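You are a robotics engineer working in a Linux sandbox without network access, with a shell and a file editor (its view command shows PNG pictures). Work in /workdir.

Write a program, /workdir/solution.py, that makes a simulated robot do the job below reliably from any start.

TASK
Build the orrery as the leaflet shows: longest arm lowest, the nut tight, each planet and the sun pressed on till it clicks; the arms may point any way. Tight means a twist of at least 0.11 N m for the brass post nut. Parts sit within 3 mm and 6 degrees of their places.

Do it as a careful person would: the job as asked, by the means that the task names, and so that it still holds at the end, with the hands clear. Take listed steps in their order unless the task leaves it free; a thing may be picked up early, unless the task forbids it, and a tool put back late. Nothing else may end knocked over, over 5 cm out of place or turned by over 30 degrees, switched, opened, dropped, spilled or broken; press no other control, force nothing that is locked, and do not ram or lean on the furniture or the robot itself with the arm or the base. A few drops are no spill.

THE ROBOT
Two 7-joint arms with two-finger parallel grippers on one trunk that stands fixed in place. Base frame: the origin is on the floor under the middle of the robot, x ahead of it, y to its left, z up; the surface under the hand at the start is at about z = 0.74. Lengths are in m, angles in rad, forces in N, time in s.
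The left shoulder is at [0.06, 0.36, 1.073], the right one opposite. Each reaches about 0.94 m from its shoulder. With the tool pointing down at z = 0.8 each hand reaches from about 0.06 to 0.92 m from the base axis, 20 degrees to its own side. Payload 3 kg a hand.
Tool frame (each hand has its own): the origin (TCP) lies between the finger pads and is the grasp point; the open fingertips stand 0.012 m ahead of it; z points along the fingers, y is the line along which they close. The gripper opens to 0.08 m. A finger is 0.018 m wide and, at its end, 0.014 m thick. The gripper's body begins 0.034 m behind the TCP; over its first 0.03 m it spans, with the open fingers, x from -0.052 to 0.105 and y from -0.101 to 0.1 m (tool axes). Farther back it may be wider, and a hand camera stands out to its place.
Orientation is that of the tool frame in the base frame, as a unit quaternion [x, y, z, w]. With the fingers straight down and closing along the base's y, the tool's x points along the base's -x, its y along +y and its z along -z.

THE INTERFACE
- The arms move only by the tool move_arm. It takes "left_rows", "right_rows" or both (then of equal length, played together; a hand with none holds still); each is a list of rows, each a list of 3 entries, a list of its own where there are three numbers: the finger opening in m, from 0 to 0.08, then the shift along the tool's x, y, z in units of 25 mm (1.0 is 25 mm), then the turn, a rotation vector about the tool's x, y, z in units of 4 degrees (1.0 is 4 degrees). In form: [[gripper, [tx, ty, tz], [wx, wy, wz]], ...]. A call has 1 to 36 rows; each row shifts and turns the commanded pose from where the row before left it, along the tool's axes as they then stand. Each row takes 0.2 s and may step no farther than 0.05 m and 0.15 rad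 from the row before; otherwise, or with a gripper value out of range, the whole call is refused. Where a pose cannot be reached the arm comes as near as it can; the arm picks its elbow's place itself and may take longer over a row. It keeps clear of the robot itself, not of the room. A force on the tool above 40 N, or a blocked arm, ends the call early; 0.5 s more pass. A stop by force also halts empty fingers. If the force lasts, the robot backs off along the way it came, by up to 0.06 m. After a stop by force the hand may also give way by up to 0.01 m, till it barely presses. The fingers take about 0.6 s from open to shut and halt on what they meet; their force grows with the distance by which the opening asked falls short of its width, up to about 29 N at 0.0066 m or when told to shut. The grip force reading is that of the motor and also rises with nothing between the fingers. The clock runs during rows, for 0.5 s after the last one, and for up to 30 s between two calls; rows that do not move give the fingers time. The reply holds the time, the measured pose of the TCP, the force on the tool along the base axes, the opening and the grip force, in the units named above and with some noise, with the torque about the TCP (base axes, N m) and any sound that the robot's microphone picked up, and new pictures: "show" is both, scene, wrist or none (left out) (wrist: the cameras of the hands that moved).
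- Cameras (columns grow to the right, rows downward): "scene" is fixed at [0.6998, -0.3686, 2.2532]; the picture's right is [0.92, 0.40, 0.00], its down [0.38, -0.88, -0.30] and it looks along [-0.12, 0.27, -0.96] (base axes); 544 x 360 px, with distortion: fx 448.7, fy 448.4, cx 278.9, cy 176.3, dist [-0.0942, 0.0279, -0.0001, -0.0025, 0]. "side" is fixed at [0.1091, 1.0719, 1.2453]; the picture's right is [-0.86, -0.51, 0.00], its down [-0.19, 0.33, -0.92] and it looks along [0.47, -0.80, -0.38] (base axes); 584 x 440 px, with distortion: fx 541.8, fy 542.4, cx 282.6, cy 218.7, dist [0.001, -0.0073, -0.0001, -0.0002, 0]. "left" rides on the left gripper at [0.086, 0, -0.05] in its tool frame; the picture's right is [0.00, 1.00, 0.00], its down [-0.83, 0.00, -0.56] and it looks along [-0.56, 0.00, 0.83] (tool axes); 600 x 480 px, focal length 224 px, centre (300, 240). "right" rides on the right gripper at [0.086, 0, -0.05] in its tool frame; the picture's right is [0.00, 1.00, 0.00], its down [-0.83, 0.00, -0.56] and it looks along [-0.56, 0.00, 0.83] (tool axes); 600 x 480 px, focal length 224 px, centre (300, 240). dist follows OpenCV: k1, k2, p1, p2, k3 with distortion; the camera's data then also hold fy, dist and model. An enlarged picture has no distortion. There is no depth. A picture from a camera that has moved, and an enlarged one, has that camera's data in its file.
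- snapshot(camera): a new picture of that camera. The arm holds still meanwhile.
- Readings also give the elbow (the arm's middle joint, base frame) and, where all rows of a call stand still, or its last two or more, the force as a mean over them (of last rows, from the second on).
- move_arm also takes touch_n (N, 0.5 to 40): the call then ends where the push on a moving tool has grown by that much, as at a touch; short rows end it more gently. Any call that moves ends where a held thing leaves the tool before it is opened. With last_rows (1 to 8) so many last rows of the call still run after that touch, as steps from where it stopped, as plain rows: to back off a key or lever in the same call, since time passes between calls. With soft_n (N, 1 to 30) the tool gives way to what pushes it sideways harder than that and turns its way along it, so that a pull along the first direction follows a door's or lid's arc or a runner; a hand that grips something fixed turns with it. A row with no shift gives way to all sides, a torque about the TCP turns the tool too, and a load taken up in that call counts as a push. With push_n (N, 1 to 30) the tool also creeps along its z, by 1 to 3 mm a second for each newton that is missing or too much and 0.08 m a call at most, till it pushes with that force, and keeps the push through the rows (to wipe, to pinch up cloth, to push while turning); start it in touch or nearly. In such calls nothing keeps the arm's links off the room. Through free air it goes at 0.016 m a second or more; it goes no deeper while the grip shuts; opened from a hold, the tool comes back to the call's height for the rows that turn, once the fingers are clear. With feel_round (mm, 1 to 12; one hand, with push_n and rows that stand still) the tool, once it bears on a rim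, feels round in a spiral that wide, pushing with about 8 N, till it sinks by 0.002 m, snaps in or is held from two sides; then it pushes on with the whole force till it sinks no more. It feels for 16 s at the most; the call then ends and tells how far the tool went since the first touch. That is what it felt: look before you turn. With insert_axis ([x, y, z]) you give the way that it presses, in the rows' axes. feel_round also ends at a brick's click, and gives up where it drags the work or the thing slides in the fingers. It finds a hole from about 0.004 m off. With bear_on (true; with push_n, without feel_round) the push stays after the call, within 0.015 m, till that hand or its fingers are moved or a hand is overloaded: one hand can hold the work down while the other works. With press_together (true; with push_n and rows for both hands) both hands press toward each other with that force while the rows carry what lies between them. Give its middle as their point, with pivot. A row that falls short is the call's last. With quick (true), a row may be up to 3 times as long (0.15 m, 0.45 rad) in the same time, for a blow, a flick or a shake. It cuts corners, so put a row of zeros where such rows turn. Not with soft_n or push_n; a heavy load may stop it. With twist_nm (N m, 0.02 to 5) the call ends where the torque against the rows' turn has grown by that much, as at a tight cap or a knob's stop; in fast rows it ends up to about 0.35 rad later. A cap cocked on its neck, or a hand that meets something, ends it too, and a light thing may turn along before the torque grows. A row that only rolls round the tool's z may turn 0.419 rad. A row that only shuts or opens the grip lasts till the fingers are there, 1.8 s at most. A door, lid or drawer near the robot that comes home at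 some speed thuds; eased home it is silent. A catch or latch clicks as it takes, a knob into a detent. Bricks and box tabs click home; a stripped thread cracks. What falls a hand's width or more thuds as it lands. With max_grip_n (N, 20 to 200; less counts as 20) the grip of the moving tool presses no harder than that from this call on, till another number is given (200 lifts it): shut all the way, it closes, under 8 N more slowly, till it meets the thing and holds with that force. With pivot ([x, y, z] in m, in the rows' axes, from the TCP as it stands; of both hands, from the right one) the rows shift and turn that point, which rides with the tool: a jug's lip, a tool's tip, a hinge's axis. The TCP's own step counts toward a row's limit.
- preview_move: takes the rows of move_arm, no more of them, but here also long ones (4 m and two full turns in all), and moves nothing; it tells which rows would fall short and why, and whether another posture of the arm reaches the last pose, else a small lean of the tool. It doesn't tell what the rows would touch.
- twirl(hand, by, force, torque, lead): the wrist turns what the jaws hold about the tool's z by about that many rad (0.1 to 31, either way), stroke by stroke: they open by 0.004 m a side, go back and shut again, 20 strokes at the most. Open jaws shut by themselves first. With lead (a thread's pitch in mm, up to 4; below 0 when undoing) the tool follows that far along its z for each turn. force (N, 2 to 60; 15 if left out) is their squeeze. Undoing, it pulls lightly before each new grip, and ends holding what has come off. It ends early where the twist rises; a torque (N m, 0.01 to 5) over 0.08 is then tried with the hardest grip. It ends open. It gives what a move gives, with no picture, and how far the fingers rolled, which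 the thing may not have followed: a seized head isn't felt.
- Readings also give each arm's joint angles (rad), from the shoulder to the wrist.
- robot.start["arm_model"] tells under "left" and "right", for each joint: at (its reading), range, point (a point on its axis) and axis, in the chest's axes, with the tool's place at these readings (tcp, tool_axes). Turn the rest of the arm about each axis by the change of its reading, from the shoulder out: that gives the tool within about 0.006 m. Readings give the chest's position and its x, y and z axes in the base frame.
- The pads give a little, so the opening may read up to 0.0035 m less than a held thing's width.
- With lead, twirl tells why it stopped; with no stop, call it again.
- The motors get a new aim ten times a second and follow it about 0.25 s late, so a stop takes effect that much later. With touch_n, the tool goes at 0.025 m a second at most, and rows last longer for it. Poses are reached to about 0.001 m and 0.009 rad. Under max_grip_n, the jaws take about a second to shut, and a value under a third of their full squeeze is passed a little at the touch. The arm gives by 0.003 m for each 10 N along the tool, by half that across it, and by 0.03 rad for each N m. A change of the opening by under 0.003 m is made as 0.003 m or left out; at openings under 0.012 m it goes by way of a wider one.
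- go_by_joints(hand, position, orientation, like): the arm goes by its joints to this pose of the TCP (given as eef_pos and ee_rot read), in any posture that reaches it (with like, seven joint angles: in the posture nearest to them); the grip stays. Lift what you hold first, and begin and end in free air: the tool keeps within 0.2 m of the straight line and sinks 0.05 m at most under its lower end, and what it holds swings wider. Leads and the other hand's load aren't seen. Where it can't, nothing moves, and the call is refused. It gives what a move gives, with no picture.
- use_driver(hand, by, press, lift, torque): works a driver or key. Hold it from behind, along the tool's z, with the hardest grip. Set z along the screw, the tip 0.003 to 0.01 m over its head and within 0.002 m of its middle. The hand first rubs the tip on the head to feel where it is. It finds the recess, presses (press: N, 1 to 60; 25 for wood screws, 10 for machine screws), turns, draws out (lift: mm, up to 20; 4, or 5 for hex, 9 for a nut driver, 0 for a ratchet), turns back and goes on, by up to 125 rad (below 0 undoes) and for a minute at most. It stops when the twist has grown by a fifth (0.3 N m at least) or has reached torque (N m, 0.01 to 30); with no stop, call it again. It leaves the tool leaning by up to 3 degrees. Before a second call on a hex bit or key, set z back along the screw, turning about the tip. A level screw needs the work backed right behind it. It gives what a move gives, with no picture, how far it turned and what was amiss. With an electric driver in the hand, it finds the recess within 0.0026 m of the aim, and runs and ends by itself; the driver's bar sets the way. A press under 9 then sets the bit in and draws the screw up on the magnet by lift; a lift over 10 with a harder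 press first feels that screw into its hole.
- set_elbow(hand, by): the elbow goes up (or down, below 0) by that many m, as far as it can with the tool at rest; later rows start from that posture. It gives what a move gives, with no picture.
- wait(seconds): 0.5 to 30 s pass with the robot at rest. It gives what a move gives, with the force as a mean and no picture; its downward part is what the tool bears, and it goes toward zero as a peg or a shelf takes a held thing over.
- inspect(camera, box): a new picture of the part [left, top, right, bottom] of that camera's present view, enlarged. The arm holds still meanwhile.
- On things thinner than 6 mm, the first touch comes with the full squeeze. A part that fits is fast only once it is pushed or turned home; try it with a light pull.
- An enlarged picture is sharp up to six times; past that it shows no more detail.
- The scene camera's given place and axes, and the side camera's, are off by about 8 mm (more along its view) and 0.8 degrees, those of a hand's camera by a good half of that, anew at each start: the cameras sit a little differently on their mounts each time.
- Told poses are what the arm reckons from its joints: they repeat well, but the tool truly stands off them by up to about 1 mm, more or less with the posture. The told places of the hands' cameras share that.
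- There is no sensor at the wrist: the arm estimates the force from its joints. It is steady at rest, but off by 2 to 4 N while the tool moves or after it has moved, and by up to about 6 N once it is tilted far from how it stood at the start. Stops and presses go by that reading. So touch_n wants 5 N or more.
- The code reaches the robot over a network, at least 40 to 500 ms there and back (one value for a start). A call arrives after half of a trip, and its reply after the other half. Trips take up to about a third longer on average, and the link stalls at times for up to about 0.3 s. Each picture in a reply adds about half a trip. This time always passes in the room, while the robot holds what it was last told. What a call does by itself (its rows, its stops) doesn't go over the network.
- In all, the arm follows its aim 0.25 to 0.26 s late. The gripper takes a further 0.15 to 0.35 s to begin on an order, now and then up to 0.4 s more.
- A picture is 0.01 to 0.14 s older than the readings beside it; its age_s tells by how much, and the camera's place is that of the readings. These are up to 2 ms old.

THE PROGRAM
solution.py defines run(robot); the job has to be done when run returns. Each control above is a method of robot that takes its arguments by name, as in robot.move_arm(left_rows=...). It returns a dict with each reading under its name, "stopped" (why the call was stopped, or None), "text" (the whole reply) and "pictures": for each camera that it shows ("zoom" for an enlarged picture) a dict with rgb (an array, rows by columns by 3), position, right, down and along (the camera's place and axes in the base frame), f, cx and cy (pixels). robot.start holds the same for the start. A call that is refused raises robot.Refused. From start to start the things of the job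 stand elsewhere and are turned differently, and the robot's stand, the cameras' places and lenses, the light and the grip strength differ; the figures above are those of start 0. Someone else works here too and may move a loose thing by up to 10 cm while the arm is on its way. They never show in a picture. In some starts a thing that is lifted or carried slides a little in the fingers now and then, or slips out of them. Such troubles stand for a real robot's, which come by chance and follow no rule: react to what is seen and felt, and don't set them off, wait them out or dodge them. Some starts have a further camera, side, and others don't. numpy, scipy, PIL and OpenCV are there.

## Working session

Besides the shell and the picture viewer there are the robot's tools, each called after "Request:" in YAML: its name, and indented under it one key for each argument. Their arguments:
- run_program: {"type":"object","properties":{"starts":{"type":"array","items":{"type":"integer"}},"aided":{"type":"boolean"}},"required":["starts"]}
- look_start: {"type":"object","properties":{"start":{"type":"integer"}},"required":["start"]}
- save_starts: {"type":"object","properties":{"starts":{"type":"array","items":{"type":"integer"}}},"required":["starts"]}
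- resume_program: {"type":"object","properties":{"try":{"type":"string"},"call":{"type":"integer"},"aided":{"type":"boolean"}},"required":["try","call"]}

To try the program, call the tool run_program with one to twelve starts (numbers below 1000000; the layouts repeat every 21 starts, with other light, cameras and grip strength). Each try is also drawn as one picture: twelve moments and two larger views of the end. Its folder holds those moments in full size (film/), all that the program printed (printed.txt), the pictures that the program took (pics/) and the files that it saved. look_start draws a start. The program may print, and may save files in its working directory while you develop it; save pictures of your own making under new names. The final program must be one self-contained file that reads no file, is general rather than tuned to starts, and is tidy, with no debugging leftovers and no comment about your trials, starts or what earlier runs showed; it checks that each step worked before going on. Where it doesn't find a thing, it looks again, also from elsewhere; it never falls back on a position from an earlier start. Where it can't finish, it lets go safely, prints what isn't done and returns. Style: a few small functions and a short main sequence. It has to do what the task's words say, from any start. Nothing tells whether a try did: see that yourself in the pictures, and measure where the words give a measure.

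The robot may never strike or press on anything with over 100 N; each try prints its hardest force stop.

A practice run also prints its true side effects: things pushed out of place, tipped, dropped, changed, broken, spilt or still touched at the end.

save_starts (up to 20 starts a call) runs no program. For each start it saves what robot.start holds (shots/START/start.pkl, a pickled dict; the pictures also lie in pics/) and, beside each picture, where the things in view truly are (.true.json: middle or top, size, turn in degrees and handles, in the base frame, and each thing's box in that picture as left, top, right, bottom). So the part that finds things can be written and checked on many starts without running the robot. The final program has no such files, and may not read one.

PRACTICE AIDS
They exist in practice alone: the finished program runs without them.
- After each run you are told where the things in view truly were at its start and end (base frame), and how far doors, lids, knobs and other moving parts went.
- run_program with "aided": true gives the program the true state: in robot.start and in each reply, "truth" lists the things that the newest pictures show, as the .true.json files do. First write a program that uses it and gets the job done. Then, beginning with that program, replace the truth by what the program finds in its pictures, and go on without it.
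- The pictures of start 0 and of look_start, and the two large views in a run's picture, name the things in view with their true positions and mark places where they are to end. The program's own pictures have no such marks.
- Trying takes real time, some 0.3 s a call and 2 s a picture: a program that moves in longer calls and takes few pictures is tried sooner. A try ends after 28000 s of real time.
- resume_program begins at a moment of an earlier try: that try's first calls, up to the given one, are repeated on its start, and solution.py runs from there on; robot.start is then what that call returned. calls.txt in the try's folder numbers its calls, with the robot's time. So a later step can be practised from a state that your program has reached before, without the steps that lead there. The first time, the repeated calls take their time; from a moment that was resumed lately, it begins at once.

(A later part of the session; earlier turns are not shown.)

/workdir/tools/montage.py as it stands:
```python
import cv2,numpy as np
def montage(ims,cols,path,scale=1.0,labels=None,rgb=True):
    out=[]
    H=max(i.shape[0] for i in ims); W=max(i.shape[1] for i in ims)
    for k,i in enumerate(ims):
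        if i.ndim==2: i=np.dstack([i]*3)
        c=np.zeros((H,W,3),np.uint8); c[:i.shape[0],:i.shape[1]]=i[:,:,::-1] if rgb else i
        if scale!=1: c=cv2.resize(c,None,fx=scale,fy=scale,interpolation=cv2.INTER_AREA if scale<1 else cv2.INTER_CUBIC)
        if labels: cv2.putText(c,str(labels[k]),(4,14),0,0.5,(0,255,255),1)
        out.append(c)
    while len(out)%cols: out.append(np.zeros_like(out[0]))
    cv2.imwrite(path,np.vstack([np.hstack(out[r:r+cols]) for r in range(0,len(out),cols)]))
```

```bash
cd /workdir && ls && ls src tools exp && wc -l src/*
```

```text
__pycache__
exp
pics
runs
shots
solution.py
src
start0
tools
view
exp:
common1.txt
e1.py
e2.py
geo.py

src:
10_geometry.py
20_view.py
30_hand.py
40_calib.py

tools:
build.sh
cal1.py
cal2.py
cal3.py
cal_left0.npy
core.py
dev.py
geo1.py
geo2.py
lib0.py
log.sh
montage.py
ortho.py
rl.py
show.py
truth_table.py
vis0.py
   90 src/10_geometry.py
   84 src/20_view.py
  143 src/30_hand.py
   60 src/40_calib.py
  377 total
```

```bash
cd /workdir && cat src/10_geometry.py src/20_view.py
```

```text
"""Builds the orrery: arms, nut, sun, planets and ring, in the leaflet's order."""
from dataclasses import dataclass

import cv2
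import numpy as np
from numpy.linalg import norm
from scipy.spatial.transform import Rotation

UP = np.array([0.0, 0.0, 1.0])
TOOL_DOWN = np.diag([-1.0, 1.0, -1.0])
CAMERA_AT = np.array([0.086, 0.0, -0.05])
CAMERA_AXES = np.array([[0.0, -0.8269, -0.5623], [1.0, 0.0, 0.0], [0.0, -0.5623, 0.8269]])

TABLE_Z, TRAY_Z = 0.740, 0.749
DIAL_Z, DIAL_RINGS = 0.759, (0.0647, 0.0446)
COLLAR_Z, SHOULDER_Z, POST_Z = 0.780, 0.869, 0.881


class Failed(Exception):
    """A step did not work."""


# ---------------------------------------------------------------- geometry

def unit(v):
    return v / norm(v, axis=-1, keepdims=True)


def turn(rotvec):
    return cv2.Rodrigues(np.array(rotvec, float))[0]


def rotvec(R):
    return Rotation.from_matrix(R).as_rotvec()


def wrap(degrees):
    return (degrees + 180) % 360 - 180


def heading(v):
    return np.degrees(np.arctan2(v[1], v[0]))


def toward(degrees):
    a = np.radians(degrees)
    return np.stack([np.cos(a), np.sin(a), 0 * a], -1)


def at_height(p, z):
    return np.array([p[0], p[1], z])


def swing(a, b):
    """The shortest turn, as a rotation vector, that takes direction a to b."""
    axis = np.cross(a, b)
    return axis / max(norm(axis), 1e-12) * np.arctan2(norm(axis), a @ b)


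def tool(yaw, pitch=0.0):
    """Fingers down, the camera facing yaw; a pitch leans the fingertips that way too."""
    return turn(UP * np.radians(yaw)) @ turn([0, -np.radians(pitch), 0]) @ TOOL_DOWN


def line(a, b, n=12):
    return np.linspace(a, b, n)


def arc(centre, axis, radius, eye, start=-180, end=180, n=40):
    """Points of a circle; angle 0 is the side that faces the eye."""
    d = eye - centre
    u = unit(d - axis * (d @ axis) + 1e-9)
    a = np.radians(np.linspace(start, end, n))[:, None]
    return centre + radius * (np.cos(a) * u + np.sin(a) * np.cross(axis, u))


def flanks(a, b, radius, eye, n=10):
    """The two outlines of a rod from a to b."""
    left, right = (arc(a, unit(b - a), radius, eye, side, side, 1)[0] - a
                   for side in np.degrees(np.arccos(radius / norm(np.cross(eye - a, unit(b - a))))) * np.array([1, -1]))
    return [line(a, b, n) + left, line(b, a, n) + right]


def outline(centre, radius, eye, n=48):
    """The outline of a ball."""
    d = eye - centre
    k = (radius / norm(d)) ** 2
    return arc(centre + k * d, unit(d), radius * np.sqrt(1 - k), centre + [0.3, 0.5, 0.8], n=n)


# ---------------------------------------------------------------- pictures

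class View:
    """A picture with its camera."""

    def __init__(self, picture, mount):
        self.rgb = picture["rgb"]
        self.tone = np.sqrt(cv2.GaussianBlur(self.rgb.astype(np.float32), (0, 0), 0.7) + 4)
        u, _, vt = np.linalg.svd(np.column_stack([picture[k] for k in ("right", "down", "along")]))
        self.told = np.array(picture["position"]), u @ vt
        self.f = picture["f"]
        self.centre = np.array([picture["cx"], picture["cy"]]) - 0.5
        self.remount(mount)

    def remount(self, mount):
        """Corrects the camera's told pose by a shift and a turn in its own axes."""
        self.eye = self.told[0] + self.told[1] @ mount[:3]
        self.axes = self.told[1] @ turn(mount[3:])
        return self

    def pixel(self, points):
        v = (points - self.eye) @ self.axes
        return self.centre + self.f * v[..., :2] / np.maximum(v[..., 2:], 1e-3)

    def ray(self, pixels):
        d = (np.asarray(pixels, float) - self.centre) / self.f
        return unit(np.concatenate([d, np.ones_like(d[..., :1])], -1) @ self.axes.T)

    def on_level(self, pixels, z):
        d = self.ray(pixels)
        return self.eye + d * (z - self.eye[2]) / d[..., 2:]

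    def inside(self, pixels, margin=3):
        return ((pixels > margin) & (pixels < np.array(self.rgb.shape[1::-1]) - 1 - margin)).all(-1)


def sample(image, pixels):
    flat = pixels.reshape(-1, pixels.shape[-2], 2).astype(np.float32)
    values = cv2.remap(image, flat, None, cv2.INTER_LINEAR, borderMode=cv2.BORDER_REPLICATE)
    return values.reshape(pixels.shape[:-1] + image.shape[2:])


def nearest_edges(view, curve, reach, bright_line=False):
    """Searches across a curve for edges: their pixels, their normals and their weights."""
    pixels = view.pixel(curve)
    along = unit(np.gradient(pixels, axis=0) + 1e-9)
    across = along[:, ::-1] * [1, -1]
    steps = np.arange(-reach - 2, reach + 2.1, 0.5)
    probes = pixels[:, None] + steps[:, None] * across[:, None]
    profile = sum(sample(view.tone, probes + k * along[:, None]) for k in (-1.5, 0, 1.5)) / 3
    if bright_line:
        strength, steps = (2 * profile[:, 4:-4] - profile[:, :-8] - profile[:, 8:])[..., :2].sum(-1), steps[4:-4]
    else:
        strength, steps = norm(profile[:, 4:] - profile[:, :-4], axis=-1), steps[2:-2]
    before, here, after = strength[:, :-2], strength[:, 1:-1], strength[:, 2:]
    peaks = here * ((here >= before) & (here > after)) * np.exp(-0.5 * (steps[1:-1] / reach) ** 2)
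    best = np.arange(len(pixels)), peaks.argmax(1)
    a, b, c = before[best], here[best], after[best]
    offset = steps[1:-1][best[1]] + 0.25 * np.clip((a - c) / np.minimum(a - 2 * b + c, -1e-6), -1, 1)
    return pixels + offset[:, None] * across, across, np.clip(peaks[best] - 0.2, 0, 1) * view.inside(pixels)


def fit_edges(model, guess, spread, reaches=(10, 6, 3, 2)):
    """Fits model(x), a list of (view, curve), to the edges; gives x and the share of matched points."""
    guess, spread = np.array(guess, float), spread * np.ones(len(guess))
    z = np.zeros(len(guess))
    for reach in reaches:
        found = [nearest_edges(view, curve, reach, *kind) for view, curve, *kind in model(guess + z * spread)]
        edges, normals, weights = (np.concatenate(column) for column in zip(*found))

        def misses(z):
            pixels = np.concatenate([view.pixel(curve) for view, curve, *_ in model(guess + z * spread)])
            return ((pixels - edges) * normals).sum(1)

        miss, step = misses(z), np.zeros(len(z))
        slope = np.column_stack([(misses(z + e * 1e-3) - miss) / 1e-3 for e in np.eye(len(z))])
        for k in range(8):
            left = miss + slope @ step
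            w = weights / (1 + (left / max(0.5, 0.5 * reach * 0.7 ** k)) ** 2)
            step -= np.linalg.solve(slope.T @ (slope * w[:, None]) + np.eye(len(z)), slope.T @ (w * left) + z + step)
        z = z + step
    return guess + z * spread, float(np.mean(np.minimum(2 * weights, 1) * (abs(left) < 1.3)))
```

```bash
cd /workdir && cat src/30_hand.py src/40_calib.py tools/dev.py tools/build.sh exp/common1.txt exp/e2.py
```

```text
# ---------------------------------------------------------------- the hands

class Linkage:
    """The joints of one arm; postures come in stacks, one to a row."""

    def __init__(self, start, side):
        model = start["arm_model"][side]
        chest, axes = np.array(start["chest position"]), np.array(start["chest axes"])
        self.zero, self.limits = np.array(model["at"]), np.array(model["range"]).T
        self.points = chest + np.array(model["point"] + [model["tcp"]]) @ axes
        self.axes = unit(np.array(model["axis"]) @ axes)
        self.tool = (np.array(model["tool_axes"]) @ axes).T
        self.sign = 1 if side == "left" else -1

    def forward(self, q):
        """The joints' points followed by the TCP, the joints' axes, and the tool's axes."""
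        R, points, axes = np.eye(3)[None], [np.tile(self.points[0], (len(q), 1))], []
        for k, axis in enumerate(self.axes):
            R = R @ Rotation.from_rotvec(axis * (q - self.zero)[:, k:k + 1]).as_matrix()
            axes.append(R @ axis)
            points.append(points[-1] + R @ (self.points[k + 1] - self.points[k]))
        return np.stack(points, 1), np.stack(axes, 1), R @ self.tool

    def solve(self, p, R):
        """Postures with the elbow upright for these poses, and how far they stay off the joints' ends."""
        bearing = np.radians(heading((p - self.points[0]).T))
        twist = np.arctan2(-R[:, 1, 0] - R[:, 0, 1], R[:, 1, 1] - R[:, 0, 0])
        roll = (self.sign * (twist - bearing) + 1.25 * np.pi) % (2 * np.pi) - 1.25 * np.pi
        q = np.column_stack([-self.sign * bearing] + [np.full(len(p), a) for a in (0, 0, 2.0, 0, 1.1)] + [roll])
        for _ in range(24):
            points, axes, now = self.forward(q)
            miss = np.hstack([p - points[:, 7], 0.2 * rotvec(R @ now.transpose(0, 2, 1))])
            slope = np.concatenate([np.cross(axes, points[:, 7:] - points[:, :7]), 0.2 * axes], 2)
            slope[:, 2] = 0
            step = np.linalg.solve(slope @ slope.transpose(0, 2, 1) + 1e-4 * np.eye(7), slope @ miss[..., None])[..., 0]
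            q = q + step / np.maximum(1, abs(step).max(1, keepdims=True) / 0.4)
        room = np.minimum(q - self.limits[0], self.limits[1] - q).min(1)
        straight = np.minimum(q[:, 3] - 0.6, q[:, 5] - 0.05)
        return q, np.where(norm(miss, axis=1) < 0.001, np.minimum(room, straight), -1)


class Hand:
    """One arm with its gripper and its camera."""

    def __init__(self, robot, side):
        self.robot, self.side = robot, side
        self.sign = 1 if side == "left" else -1
        self.linkage = Linkage(robot.start, side)
        self.mount = np.zeros(6)
        self.opening = 0.08
        self.read(robot.start, lost=True)

    def read(self, reply, lost=False):
        """Takes in a reply; lost says that the commanded pose is no longer known."""
        self.reply = reply
        self.at = np.array(reply[self.side + "_eef_pos"])
        self.axes = Rotation.from_quat(reply[self.side + "_ee_rot"]).as_matrix()
        self.width = reply[self.side + "_gripper_width"]
        self.joints = np.array(reply[self.side + "_joint angles"])
        self.force = np.array(reply[self.side + "_contact_force"])
        if lost or reply["stopped"] or norm(self.aim[0] - self.at) > 0.004:
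            self.aim = self.at, self.axes
        return reply

    def path(self, p, R, speed):
        """Poses on the straight way to (p, R)."""
        p0, R0 = self.aim
        w = rotvec(R @ R0.T)
        n = int(max(norm(p - p0) / (0.2 * speed), norm(w) / 0.1)) + 1
        return [(p0 + (p - p0) * s, turn(w * s) @ R0) for s in np.arange(1, n + 1) / n]

    def rows(self, poses):
        return [[self.opening, list(R0.T @ (p1 - p0) / 0.025), list(rotvec(R0.T @ R1) / np.radians(4))]
                for (p0, R0), (p1, R1) in zip([self.aim] + poses, poses)]

    def play(self, poses, **options):
        """Goes through the poses; tells why it stopped early, if it did."""
        for k in range(0, len(poses), 36):
            part = poses[k:k + 36]
            reply = self.robot.move_arm(**{self.side + "_rows": self.rows(part)}, **options)
            self.aim = part[-1]
            self.read(reply, lost="push_n" in options or "soft_n" in options)
            if reply["stopped"]:
                return reply["stopped"]
        return None

    def move(self, p, R=None, speed=0.22, **options):
        return self.play(self.path(p, self.aim[1] if R is None else R, speed), **options)

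    def swing_to(self, p, R, q):
        reply = self.robot.go_by_joints(hand=self.side, position=list(p), like=list(q),
                                        orientation=list(Rotation.from_matrix(R).as_quat()))
        self.aim = p, R
        self.read(reply)

    def travel(self, p, R, level):
        """Up to the level, across, and down to the pose."""
        over = at_height(p, max(level, p[2]))
        q, room = self.linkage.solve(np.array([over, p]), np.array([R, R]))
        if room.min() < 0.03:
            raise Failed(f"the {self.side} hand cannot reach {np.round(p, 3)}")
        if self.at[2] < level - 0.005:
            self.move(at_height(self.at, level))
        self.swing_to(over, R, q[0])
        print('   q', q[0], self.joints - q[0], (self.at - over) * 1000, np.degrees(rotvec(self.axes @ R.T)))
        if (p[2] < level and self.move(p)) or norm(self.at - p) > 0.006:
            raise Failed(f"the {self.side} hand did not get to {np.round(p, 3)}")

    def settle(self, p, tolerance=0.0004):
        """Nudges the aim until the tool is at p."""
        for _ in range(5):
            if norm(self.at - p) < tolerance:
                break
            self.move(self.aim[0] + 0.8 * (p - self.at))

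    def grip(self, opening, **options):
        self.opening = float(np.clip(opening, 0, 0.08))
        self.play([self.aim] * 2, **options)
        return self.width

    def look(self, point=None, zoom=1.0):
        """A picture, enlarged round the point."""
        if point is None:
            return View(self.robot.snapshot(camera=self.side)["pictures"][self.side], self.mount)
        axes = self.axes @ CAMERA_AXES
        v = (point - self.at - self.axes @ CAMERA_AT - axes @ self.mount[:3]) @ axes
        half = np.array([300, 240]) / zoom
        middle = np.clip([300, 240] + 223.5 * v[:2] / v[2], half, [600, 480] - half)
        box = [int(round(b)) for b in (*(middle - half), *(middle + half))]
        return View(self.robot.inspect(camera=self.side, box=box)["pictures"]["zoom"], self.mount)


def viewpoint(point, distance, elevation, yaw, pitch=0.0):
    """The tool's pose from which its camera looks down at the point by that elevation."""
    R = tool(yaw, pitch)
    e = np.radians(elevation)
    return point - distance * (np.cos(e) * toward(yaw) - np.sin(e) * UP) - R @ CAMERA_AT, R


def park(hand):
    hand.travel(np.array([0.33, 0.36 * hand.sign, 1.10]), tool(0), 1.05)


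def dial_rings(view, centre):
    return [(view, arc(centre, UP, radius, view.eye, n=80), True) for radius in DIAL_RINGS]


def find_dial(view, guess):
    """The dial's middle as one picture shows it."""
    grid = np.stack(np.meshgrid(*[np.arange(-0.02, 0.0201, 0.001)] * 2, [0.0]), -1).reshape(-1, 1, 3)
    glow = view.tone[..., :2].sum(-1)
    glow = cv2.GaussianBlur(glow, (0, 0), 2) - cv2.GaussianBlur(glow, (0, 0), 5)
    best = -np.inf, guess
    for dz in np.arange(-0.012, 0.0121, 0.003):
        rings = np.concatenate([curve for _, curve, _ in dial_rings(view, guess + dz * UP)])
        score = np.minimum(sample(glow, view.pixel(rings + grid)), 1.5).mean(1)
        if score.max() > best[0]:
            best = score.max(), guess + dz * UP + grid[score.argmax(), 0]
    return fit_edges(lambda x: dial_rings(view, x), best[1], 0.003, (5, 3, 2))


def pad_edges(view, at, width):
    """The edges of the finger pads that the hand's own camera sees."""
    axes, x, back, tip = view.told[1] @ CAMERA_AXES.T, 0.0086, -0.0054, 0.0099
    edges = []
    for side in (1, -1):
        near, far, rim = side * (width / 2 + np.array([0.002, 0.0075, 0.0092]))
        edges += [line([x, rim, back + 0.001], [x, rim, tip - 0.001]), line([x, near, tip], [x, far, tip]),
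                  line([-x, near, back], [-x, far, back])]
    return [(view, at + edge @ axes.T) for edge in edges]


def calibrate(hand, post):
    """Finds how the hand's camera sits on its mount, from the dial and from its own fingers."""
    dial, views, fingers = at_height(post, DIAL_Z), [], []
    for yaw, pitch, elevation, distance in ((60, 0, 70, 0.29), (-110, 0, 70, 0.29), (-60, 25, 45, 0.36),
                                            (-20, -25, 80, 0.29), (0, 0, 62, 0.31)):
        hand.travel(*viewpoint(dial, distance, elevation, yaw * hand.sign, pitch), 0.98)
        views.append(hand.look(dial, 2.5))
    for opening, zoom in ((0.02, 3), (0.07, 2)):
        hand.grip(opening)
        fingers.append((hand.look(hand.at, zoom), hand.at, hand.width))
    seen = [(view, centre) for view in views for centre, match in [find_dial(view, dial)] if match > 0.6]
    if len(seen) < 4:
        raise Failed("the stand's dial is not in view")

    def rings(x):
        return [ring for view, _ in seen for ring in dial_rings(view.remount(x[:6]), x[6:])]

    def rings_and_pads(x):
        return rings(x) + [edge for view, *pose in fingers for edge in pad_edges(view.remount(x[:6]), *pose)]

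    equations = np.vstack([np.hstack([-view.told[1], np.eye(3)[:, :2]]) for view, _ in seen])
    x = np.linalg.lstsq(equations, np.concatenate([centre - DIAL_Z * UP for _, centre in seen]), rcond=None)[0]
    spread = np.array([0.005] * 3 + [0.01] * 3 + [0.003] * 2 + [0.0003])
    x, _ = fit_edges(rings, [*x[:3], 0, 0, 0, *x[3:], DIAL_Z], spread, (6, 4, 3))
    x, match = fit_edges(rings_and_pads, x, spread, (16, 10, 6, 3, 2))
    if match < 0.7:
        raise Failed(f"the {hand.side} camera could not be calibrated")
    hand.mount = x[:6]
    return at_height(x[6:], POST_Z)



# ================= development harness (not part of the final program)
import pickle, time as _time
np.set_printoptions(precision=4, suppress=True, linewidth=170)
class Spy:
    def __init__(s, robot):
        s._r = robot; s.n = 0; s.pic = 0; s.start = robot.start; s.Refused = robot.Refused; s.truth = robot.start.get('truth'); s.t = robot.start['t']
    def __getattr__(s, name):
        f = getattr(s._r, name)
        def call(**kw):
            r = f(**kw); s.n += 1; s.t = r.get('t', s.t)
            if r.get('truth'): s.truth = r['truth']
            extra = [l for l in r['text'].split('\n') if not l.startswith(('t:', 'left_', 'right_', 'chest', 'left joints', 'right joints', 'truth')) and 'times; it has' not in l and l.strip()]
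            opts = {k: (v if not k.endswith('rows') or k == 'last_rows' else len(v)) for k, v in kw.items()}
            if name in ('inspect', 'snapshot'):
                s.pic += 1; print(f'#{s.n} pic{s.pic}', name, opts, extra or '')
            elif 'left_eef_pos' in r:
                h = kw.get('hand') or ('left' if 'left_rows' in kw else 'right')
                print(f'#{s.n} t={s.t}', name, opts, r[h + '_eef_pos'], 'F', r[h + '_contact_force'], 'w', r[h + '_gripper_width'], r[h + '_finger_force'], extra or '')
            else: print(f'#{s.n}', name, opts, extra)
            return r
        return call
    def true(s, name):
        return next(t for t in s.truth if name in t['name'])
def quiet(): print(' ' * 2100)
MOUNT0 = dict(left=[-0.002375,-0.002492,0.008468,-0.001559,0.002179,0.002186], right=[-0.002067,0.000375,-0.00022,0.003822,-0.008509,-0.001462])
def hands0(robot):
    print('start keys', list(robot.start.keys())[-8:])
    if 'arm_model' not in robot.start:
        robot.start = dict(robot.start, arm_model=pickle.load(open('/workdir/shots/0/start.pkl', 'rb'))['arm_model'])
    hs = [Hand(robot, s) for s in ('left', 'right')]
    for h in hs: h.mount = np.array(MOUNT0[h.side]); h.opening = min(0.08, h.width)
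    return hs
def run(robot):
    try: go(Spy(robot))
    except (Failed, robot.Refused) as e: print('FAILED', repr(e))
    finally: quiet()
#!/bin/bash
# build.sh [experiment]  -> solution.py
cd /workdir
if [ -z "$1" ]; then cat src/*.py > solution.py; else cat src/*.py tools/dev.py exp/$1.py > solution.py; fi
cat src/*.py > tools/core.py
python3 -m py_compile solution.py
ARMS=dict(neptune=(0.223,0.118),uranus=(0.199,0.107),saturn=(0.164,0.094),jupiter=(0.124,0.080),mars=(0.098,0.077),earth=(0.078,0.064),venus=(0.058,0.053),mercury=(0.040,0.044))
def brass(view):
    r,g,b=cv2.GaussianBlur(view.rgb.astype(np.float32),(0,0),1).transpose(2,0,1)+5
    return np.clip((np.minimum(r,1.25*g)-b)/(r+g+b)*6-1.1,0,1)
def socket_model(v,top,ax=UP):
    return [(v,arc(top,ax,0.0055,v.eye,70,290,24)),(v,arc(top,ax,0.0021,v.eye,n=20)),(v,arc(top-0.012*ax,ax,0.0055,v.eye,-80,80,12))]+[(v,c) for c in flanks(top-0.001*ax,top-0.011*ax,0.0055,v.eye,6)]
def hub_model(v,top,ax=UP):
    return [(v,arc(top,ax,0.0129,v.eye,60,300)),(v,arc(top,ax,0.0051,v.eye,n=30)),(v,arc(top-0.011*ax,ax,0.0129,v.eye,-70,70,20))]
def shift_search(v,curves,reach):
    gx,gy=[cv2.Sobel(cv2.GaussianBlur(v.tone,(0,0),1.2),-1,*d) for d in((1,0),(0,1))]
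    px=[v.pixel(c) for c in curves]; n=np.concatenate([unit(np.gradient(p,axis=0))[:,::-1]*[1,-1] for p in px]); px=np.concatenate(px)
    g=np.stack(np.meshgrid(*[np.arange(-reach,reach+1,1.5)]*2),-1).reshape(-1,1,2)
    s=np.minimum(norm(sample(gx,px+g)*n[:,:1]+sample(gy,px+g)*n[:,1:],axis=-1),4).mean(1)
    return g[s.argmax(),0]
def locate(v,model,guess,reach=40):
    d=shift_search(v,[m[1] for m in model(v,guess)],reach)
    p=v.on_level(v.pixel(guess)+d,guess[2])
    x,m=fit_edges(lambda x:model(v,x),p,np.array([0.002,0.002,0.0002]),(5,3,2))
    print('  located',x,'moved',(x-guess)*1000,m); return x
def in_hand_hub(h,sock_t,hub_t):
    # hub on the sphere about the held socket
    g=h.at+h.axes@hub_t; v=h.look(g,6); d=shift_search(v,[m[1] for m in hub_model(v,g)],80)
    s=h.at+h.axes@sock_t; rad=norm(hub_t-sock_t)
    def on_sphere(u):
        r=v.ray(u); b=(s-v.eye)@r; return v.eye+r*(b+np.sqrt(b*b-norm(s-v.eye)**2+rad**2))
    u,m=fit_edges(lambda u:hub_model(v,on_sphere(u)),v.pixel(g)+d,3,(5,3,2))
    t=h.axes.T@(on_sphere(u)-h.at); print('  hub in hand',t*1000,'was',hub_t*1000,m); return t
ARMS=dict(neptune=(0.223,0.118),uranus=(0.199,0.107),saturn=(0.164,0.094),jupiter=(0.124,0.080),mars=(0.098,0.077),earth=(0.078,0.064),venus=(0.058,0.053),mercury=(0.040,0.044))
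def brass(view):
    r,g,b=cv2.GaussianBlur(view.rgb.astype(np.float32),(0,0),1).transpose(2,0,1)+5
    return np.clip((np.minimum(r,1.25*g)-b)/(r+g+b)*6-1.1,0,1)
def socket_model(v,top,ax=UP):
    return [(v,arc(top,ax,0.0055,v.eye,70,290,24)),(v,arc(top,ax,0.0021,v.eye,n=20)),(v,arc(top-0.012*ax,ax,0.0055,v.eye,-80,80,12))]+[(v,c) for c in flanks(top-0.001*ax,top-0.011*ax,0.0055,v.eye,6)]
def hub_model(v,top,ax=UP):
    return [(v,arc(top,ax,0.0129,v.eye,60,300)),(v,arc(top,ax,0.0051,v.eye,n=30)),(v,arc(top-0.011*ax,ax,0.0129,v.eye,-70,70,20))]
def shift_search(v,curves,reach):
    gx,gy=[cv2.Sobel(cv2.GaussianBlur(v.tone,(0,0),1.2),-1,*d) for d in((1,0),(0,1))]
    px=[v.pixel(c) for c in curves]; n=np.concatenate([unit(np.gradient(p,axis=0))[:,::-1]*[1,-1] for p in px]); px=np.concatenate(px)
    g=np.stack(np.meshgrid(*[np.arange(-reach,reach+1,1.5)]*2),-1).reshape(-1,1,2)
    s=np.minimum(norm(sample(gx,px+g)*n[:,:1]+sample(gy,px+g)*n[:,1:],axis=-1),4).mean(1)
    return g[s.argmax(),0]
def locate(v,model,guess,reach=40):
    d=shift_search(v,[m[1] for m in model(v,guess)],reach)
    p=v.on_level(v.pixel(guess)+d,guess[2])
    x,m=fit_edges(lambda x:model(v,x),p,np.array([0.002,0.002,0.0002]),(5,3,2))
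    print('  located',x,'moved',(x-guess)*1000,m); return x
def in_hand_hub(h,sock_t,hub_t):
    # hub on the sphere about the held socket
    g=h.at+h.axes@hub_t; v=h.look(g,6); d=shift_search(v,[m[1] for m in hub_model(v,g)],80)
    s=h.at+h.axes@sock_t; rad=norm(hub_t-sock_t)
    def on_sphere(u):
        r=v.ray(u); b=(s-v.eye)@r; return v.eye+r*(b+np.sqrt(b*b-norm(s-v.eye)**2+rad**2))
    u,m=fit_edges(lambda u:hub_model(v,on_sphere(u)),v.pixel(g)+d,3,(5,3,2))
    t=h.axes.T@(on_sphere(u)-h.at); print('  hub in hand',t*1000,'was',hub_t*1000,m); return t
def mount(robot,h,name,yaw_pick,direction,k,post):
    ln,ht=ARMS[name]; t=robot.true(name+' arm'); d=toward(t['yaw']); c=np.array(t['centre'])
    s=at_height(c+d*(ln/2+0.0035),t['foot_top_z'][1])
    h.travel(s+0.06*UP,tool(yaw_pick),0.98); h.grip(0.03)
    s=locate(h.look(s,6),socket_model,s)
    h.move(s-0.003*UP,speed=0.08); h.grip(0)
    sock_t=h.axes.T@(s-h.at); hub_t=h.axes.T@(s-d*ln-(ht-0.011)*UP-h.at)
    h.move(at_height(h.at,0.91+ht),speed=0.12)
    R=tool(yaw_pick+direction-t['yaw']); goal=post+(0.011+0.02)*UP
    h.travel(goal-R@hub_t,R,0.91+ht)
    t1=in_hand_hub(h,sock_t,hub_t)
    h.move(post+0.014*UP-R@t1,speed=0.03)
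    st=h.move(at_height(post,COLLAR_Z+0.011*(k+1)-0.004)-R@t1,speed=0.05,touch_n=7)
    print('MOUNT',name,'hub top at',h.at+h.axes@t1,'expected',COLLAR_Z+0.011*(k+1))
    h.grip(0.02); h.move(at_height(h.at,0.98))
def go(robot):
    L,Rr=hands0(robot); post=np.array([0.4783,0.0765,POST_Z])
    L.opening=0; L.move(L.at-0.005*UP,speed=0.03,touch_n=7); L.grip(0.02); L.move(at_height(L.at,0.98))
    Rr.travel(np.array([0.5,-0.2,1.05]),tool(0),1.05); Rr.grip(0.04); print('HAND',Rr.at.tolist(),Rr.axes.tolist())
    for p,yaw,pitch in (([0.47,0.08,1.12],-90,50),([0.72,-0.02,1.08],-140,45)):
        try: L.travel(np.array(p),tool(yaw,pitch),1.06); L.look(Rr.at+0.08*UP,1.3)
        except (Failed,robot.Refused) as e: print('FAILED',e)
    L.travel(np.array([0.6,0.3,1.1]),tool(0,45),1.06); L.look()
    L.travel(np.array([0.6,0.3,1.3]),tool(0,45),1.06); L.look()
    park(L)
    mount(robot,Rr,'uranus',90,-90,1,post); park(Rr)
    mount(robot,L,'saturn',-80,50,2,post); park(L)
    mount(robot,Rr,'jupiter',90,-50,3,post); park(Rr)
    mount(robot,L,'mars',-110,20,4,post); park(L)
    mount(robot,Rr,'earth',-20,-15,5,post); park(Rr)
    mount(robot,L,'venus',-70,75,6,post); park(L)
    mount(robot,Rr,'mercury',-10,-80,7,post)
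    Rr.travel(*viewpoint(post,0.25,30,10,15),1.0); Rr.look(post,2); Rr.look(post,6); park(Rr)
```

```bash
cd /workdir && ls runs runs/010_start0 runs/010_start0/pics && cat tools/log.sh tools/show.py tools/rl.py && tools/log.sh 010 | cut -c1-260
```

```text
runs:
002_start1
003_start0
004_start0
005_start0
006_start0
007_start0
008_start0
009_start0
010_start0

runs/010_start0:
calls.txt
film
film.png
pics
printed.txt
solution.py

runs/010_start0/pics:
095_zoom.json
095_zoom.png
106_zoom.json
106_zoom.png
#!/bin/bash
# log.sh RUN [from] [to]
grep -v '^ *$' /workdir/runs/$(printf %03d $1)_*/printed.txt | grep -v '^   q' | sed -E "s/'position'.*'orientation': [^}]*//; s/move_arm //; s/_rows': /:/; s/inspect \{'camera': '(l|r)[^}]*\}/\1/" | cut -c1-${W:-220} | sed -n "${2:-1},${3:-\$}p"
from rl import *
n=int(sys.argv[1]); ks=[int(k) for k in sys.argv[4:]] or range(1,len(pics(n))+1)
montage([picture(pics(n)[k-1])['rgb'] for k in ks],int(sys.argv[2]),'/workdir/view/a.png',float(sys.argv[3]),labels=list(ks))
import sys,glob,json,os,re,pickle; sys.path.insert(0,'/workdir/tools')
from core import *
from montage import montage
np.set_printoptions(precision=4,suppress=True,linewidth=170)
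def rundir(n): return glob.glob(f'/workdir/runs/{int(n):03d}_*')[0]
def pics(n):
    return [f for f in sorted(glob.glob(rundir(n)+'/pics/*.png'),key=lambda f:int(os.path.basename(f).split('_')[0])) if not os.path.basename(f).startswith('000_')]
def picture(f):
    p=json.load(open(f[:-4]+'.json')); p['rgb']=cv2.imread(f)[:,:,::-1].copy(); return p
def pic(n,k,mount=np.zeros(6)): return View(picture(pics(n)[k-1]),np.array(mount))
def draw(view,curves,scale=1,col=(255,0,255)):
    im=cv2.resize(view.rgb,None,fx=scale,fy=scale,interpolation=cv2.INTER_CUBIC).copy()
    for c in curves:
        for u in view.pixel(np.atleast_2d(c)):
            if np.all(abs(u)<3000): cv2.circle(im,tuple(np.round(((u+0.5)*scale-0.5)*16).astype(int)),14,col,-1,cv2.LINE_AA,4)
    return im
def tool_of(view):
    R=view.told[1]@CAMERA_AXES.T
    return view.told[0]-R@CAMERA_AT,R
#1 t=1.6 go_by_joints {'hand': 'right', } [0.3301, -0.3599, 1.0999] F [-2.0, -1.9, -1.1] w 0.0801 0.0 
#2 t=3.8 go_by_joints {'hand': 'left', } [0.4718, 0.0655, 0.9819] F [2.7, 1.5, 0.7] w 0.0801 0.0 
#3 pic1 l 
#4 t=9.1 go_by_joints {'hand': 'left', } [0.4825, 0.0896, 0.9816] F [0.9, 0.5, -1.2] w 0.0801 0.1 
#5 pic2 l 
#6 t=11.4 go_by_joints {'hand': 'left', } [0.4003, 0.2112, 1.0043] F [-0.3, 3.6, -1.9] w 0.0801 0.2 
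#7 pic3 l 
#8 t=14.2 go_by_joints {'hand': 'left', } [0.484, 0.0748, 0.98] F [-0.5, 2.8, 2.0] w 0.0801 0.0 
#9 t=15.1 {'left:1} [0.4841, 0.0745, 0.9626] F [0.6, 0.5, 2.0] w 0.0801 0.1 
#10 pic4 l 
#11 t=16.4 {'left:1} [0.4842, 0.0748, 0.9799] F [-0.1, 2.1, -1.2] w 0.0801 0.2 
#12 t=18.1 go_by_joints {'hand': 'left', } [0.418, 0.077, 0.9826] F [0.5, 1.4, 0.6] w 0.0801 0.0 
#13 pic5 l 
#14 t=20.3 {'left:2} [0.4183, 0.0771, 0.9825] F [0.5, 1.5, 0.5] w 0.02 0.0 
#15 pic6 l 
#16 t=22.4 {'left:2} [0.4183, 0.0771, 0.9825] F [0.6, 1.5, 0.6] w 0.0697 0.0 
#17 pic7 l 
CAL [0.4781991366651703, 0.07655638967032558, 0.881] [-0.002375158902547694, -0.0024924125173423862, 0.008467691246753574, -0.0015591684865655115, 0.0021790891619854653, 0.0021856981748593026]
#18 t=24.5 {'left:2} [0.4186, 0.0776, 1.0495] F [-0.5, 0.6, -0.3] w 0.0697 0.1 
#19 t=26.6 go_by_joints {'hand': 'left', } [0.3298, 0.3607, 1.1004] F [0.8, 0.8, -0.1] w 0.0697 0.0 
#20 t=30.1 go_by_joints {'hand': 'right', } [0.4713, 0.0887, 0.9813] F [0.4, -1.0, -2.0] w 0.0801 0.0 
#21 pic8 r 
#22 t=35.3 go_by_joints {'hand': 'right', } [0.4827, 0.0645, 0.9818] F [-0.5, -1.0, -0.5] w 0.0801 0.1 
#23 pic9 r 
#24 t=37.7 go_by_joints {'hand': 'right', } [0.3998, -0.058, 1.0048] F [-0.5, 0.2, -1.5] w 0.0801 0.0 
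#25 pic10 r 
#26 t=40.8 go_by_joints {'hand': 'right', } [0.484, 0.0793, 0.9799] F [-0.2, 0.3, -2.1] w 0.0801 0.0 
#27 t=41.7 {'right:1} [0.4842, 0.079, 0.9632] F [-1.7, 0.7, -1.9] w 0.0801 0.0 
#28 pic11 r 
#29 t=42.9 {'right:1} [0.4837, 0.0788, 0.9797] F [-1.5, 0.5, -3.4] w 0.0801 0.1 
#30 t=44.7 go_by_joints {'hand': 'right', } [0.4184, 0.0765, 0.9831] F [-1.4, 0.4, -1.9] w 0.0801 0.0 
#31 pic12 r 
#32 t=46.9 {'right:2} [0.4187, 0.0766, 0.9831] F [-1.5, 0.5, -1.9] w 0.02 0.0 
#33 pic13 r 
#34 t=49.3 {'right:2} [0.4187, 0.0766, 0.9831] F [-1.4, 0.3, -1.8] w 0.0697 0.1 
#35 pic14 r 
CAL [0.4786393587180282, 0.07575364371761732, 0.881] [-0.002067343908218621, 0.00037479471028285783, -0.00022011633928722827, 0.003822494780211642, -0.008509162360744435, -0.0014618111399641658]
#36 t=51.4 {'right:2} [0.4185, 0.0765, 1.0507] F [-0.4, 0.5, -2.4] w 0.0697 0.1 
#37 t=53.9 go_by_joints {'hand': 'right', } [0.3299, -0.3597, 1.0998] F [-0.9, -1.2, -2.1] w 0.0697 0.0 
#38 t=55.9 go_by_joints {'hand': 'left', } [0.4786, 0.4662, 0.9997] F [0.6, 0.9, 1.2] w 0.0697 0.0 
#39 t=57.4 {'left:4} [0.479, 0.4654, 0.8382] F [-0.4, -1.1, 0.1] w 0.0697 0.2 
#40 pic15 l 
TAG 15 nut
#41 t=59.1 {'left:4} [0.4785, 0.4657, 1.0007] F [1.1, 0.0, -1.4] w 0.0697 0.0 
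#42 t=61.9 go_by_joints {'hand': 'left', } [0.5432, 0.4916, 0.9997] F [-0.7, 0.7, 1.8] w 0.0697 0.0 
#43 t=63.1 {'left:3} [0.543, 0.4915, 0.881] F [0.1, 1.0, 1.3] w 0.0697 0.1 
#44 pic16 l 
TAG 16 nut
#45 t=64.7 {'left:3} [0.5427, 0.4917, 0.9996] F [-0.5, -0.1, -0.5] w 0.0697 0.0 
#46 t=67.2 go_by_joints {'hand': 'left', } [0.4456, 0.393, 0.9998] F [1.0, 0.0, 0.5] w 0.0697 0.0 
#47 t=68.5 {'left:3} [0.4455, 0.3929, 0.9031] F [1.2, 1.7, 0.0] w 0.0697 0.0 
#48 pic17 l 
TAG 17 earth
#49 t=70.1 {'left:3} [0.4454, 0.3928, 1.0006] F [0.5, -0.3, -1.0] w 0.0697 0.1 
#50 t=74.8 go_by_joints {'hand': 'left', } [0.4802, 0.4173, 0.9998] F [-0.2, 1.4, 1.4] w 0.0697 0.1 
#51 t=76.2 {'left:4} [0.4804, 0.4173, 0.8478] F [-0.9, 2.0, 0.9] w 0.0697 0.0 
#52 pic18 l 
TAG 18 earth
#53 t=78.0 {'left:4} [0.4804, 0.4176, 0.9995] F [-0.7, 2.0, -1.5] w 0.0697 0.1 
#54 t=82.2 go_by_joints {'hand': 'left', } [0.458, 0.316, 1.0001] F [1.4, 2.3, 1.2] w 0.0697 0.1 
#55 t=83.4 {'left:3} [0.4575, 0.3168, 0.8937] F [-0.3, 2.4, 0.2] w 0.0697 0.1 
#56 pic19 l 
TAG 19 venus arm
#57 t=85.0 {'left:3} [0.4579, 0.3169, 0.9997] F [0.4, 0.6, -1.5] w 0.0697 0.1 
#58 t=87.9 go_by_joints {'hand': 'left', } [0.5314, 0.2573, 1.0] F [0.1, 0.9, 0.2] w 0.0697 0.1 
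#59 t=88.9 {'left:2} [0.5309, 0.2572, 0.9238] F [0.5, 1.8, 1.9] w 0.0697 0.0 
#60 pic20 l 
TAG 20 venus arm
#61 t=90.3 {'left:2} [0.5308, 0.2574, 1.0002] F [0.5, 0.7, -2.7] w 0.0697 0.1 
#62 t=94.3 go_by_joints {'hand': 'left', } [0.3993, -0.0922, 1.0001] F [0.4, 0.9, -0.8] w 0.0697 0.0 
#63 t=95.9 {'left:4} [0.3994, -0.0917, 0.8359] F [1.9, 2.4, 0.2] w 0.0697 0.2 
#64 pic21 l 
TAG 21 saturn
#65 t=97.7 {'left:4} [0.3993, -0.0914, 1.0003] F [0.9, 2.4, -2.4] w 0.0697 0.1 
Traceback (most recent call last):
  File "solution.py", line 404, in run
    try: go(Spy(robot))
         ~~^^^^^^^^^^^^
  File "solution.py", line 420, in go
    views(L,'saturn',[0.334,-0.271,0.758],[(-110,15,0.3),(-90,70,0.18)])
    ~~~~~^^^^^^^^^^^^^^^^^^^^^^^^^^^^^^^^^^^^^^^^^^^^^^^^^^^^^^^^^^^^^^^
  File "solution.py", line 415, in views
    h.travel(*viewpoint(np.array(T),d,el,yaw,max(0,45-el)),1.0); h.look(np.array(T),zoom); print('TAG',robot.pic,tag)
    ~~~~~~~~^^^^^^^^^^^^^^^^^^^^^^^^^^^^^^^^^^^^^^^^^^^^^^^^^^^
  File "solution.py", line 278, in travel
    self.swing_to(over, R, q[0])
    ~~~~~~~~~~~~~^^^^^^^^^^^^^^^
  File "solution.py", line 265, in swing_to
    reply = self.robot.go_by_joints(hand=self.side, position=list(p), like=list(q),
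  File "solution.py", line 388, in call
    r = f(**kw); s.n += 1; s.t = r.get('t', s.t)
Refused: it found no way there; nothing moved
```

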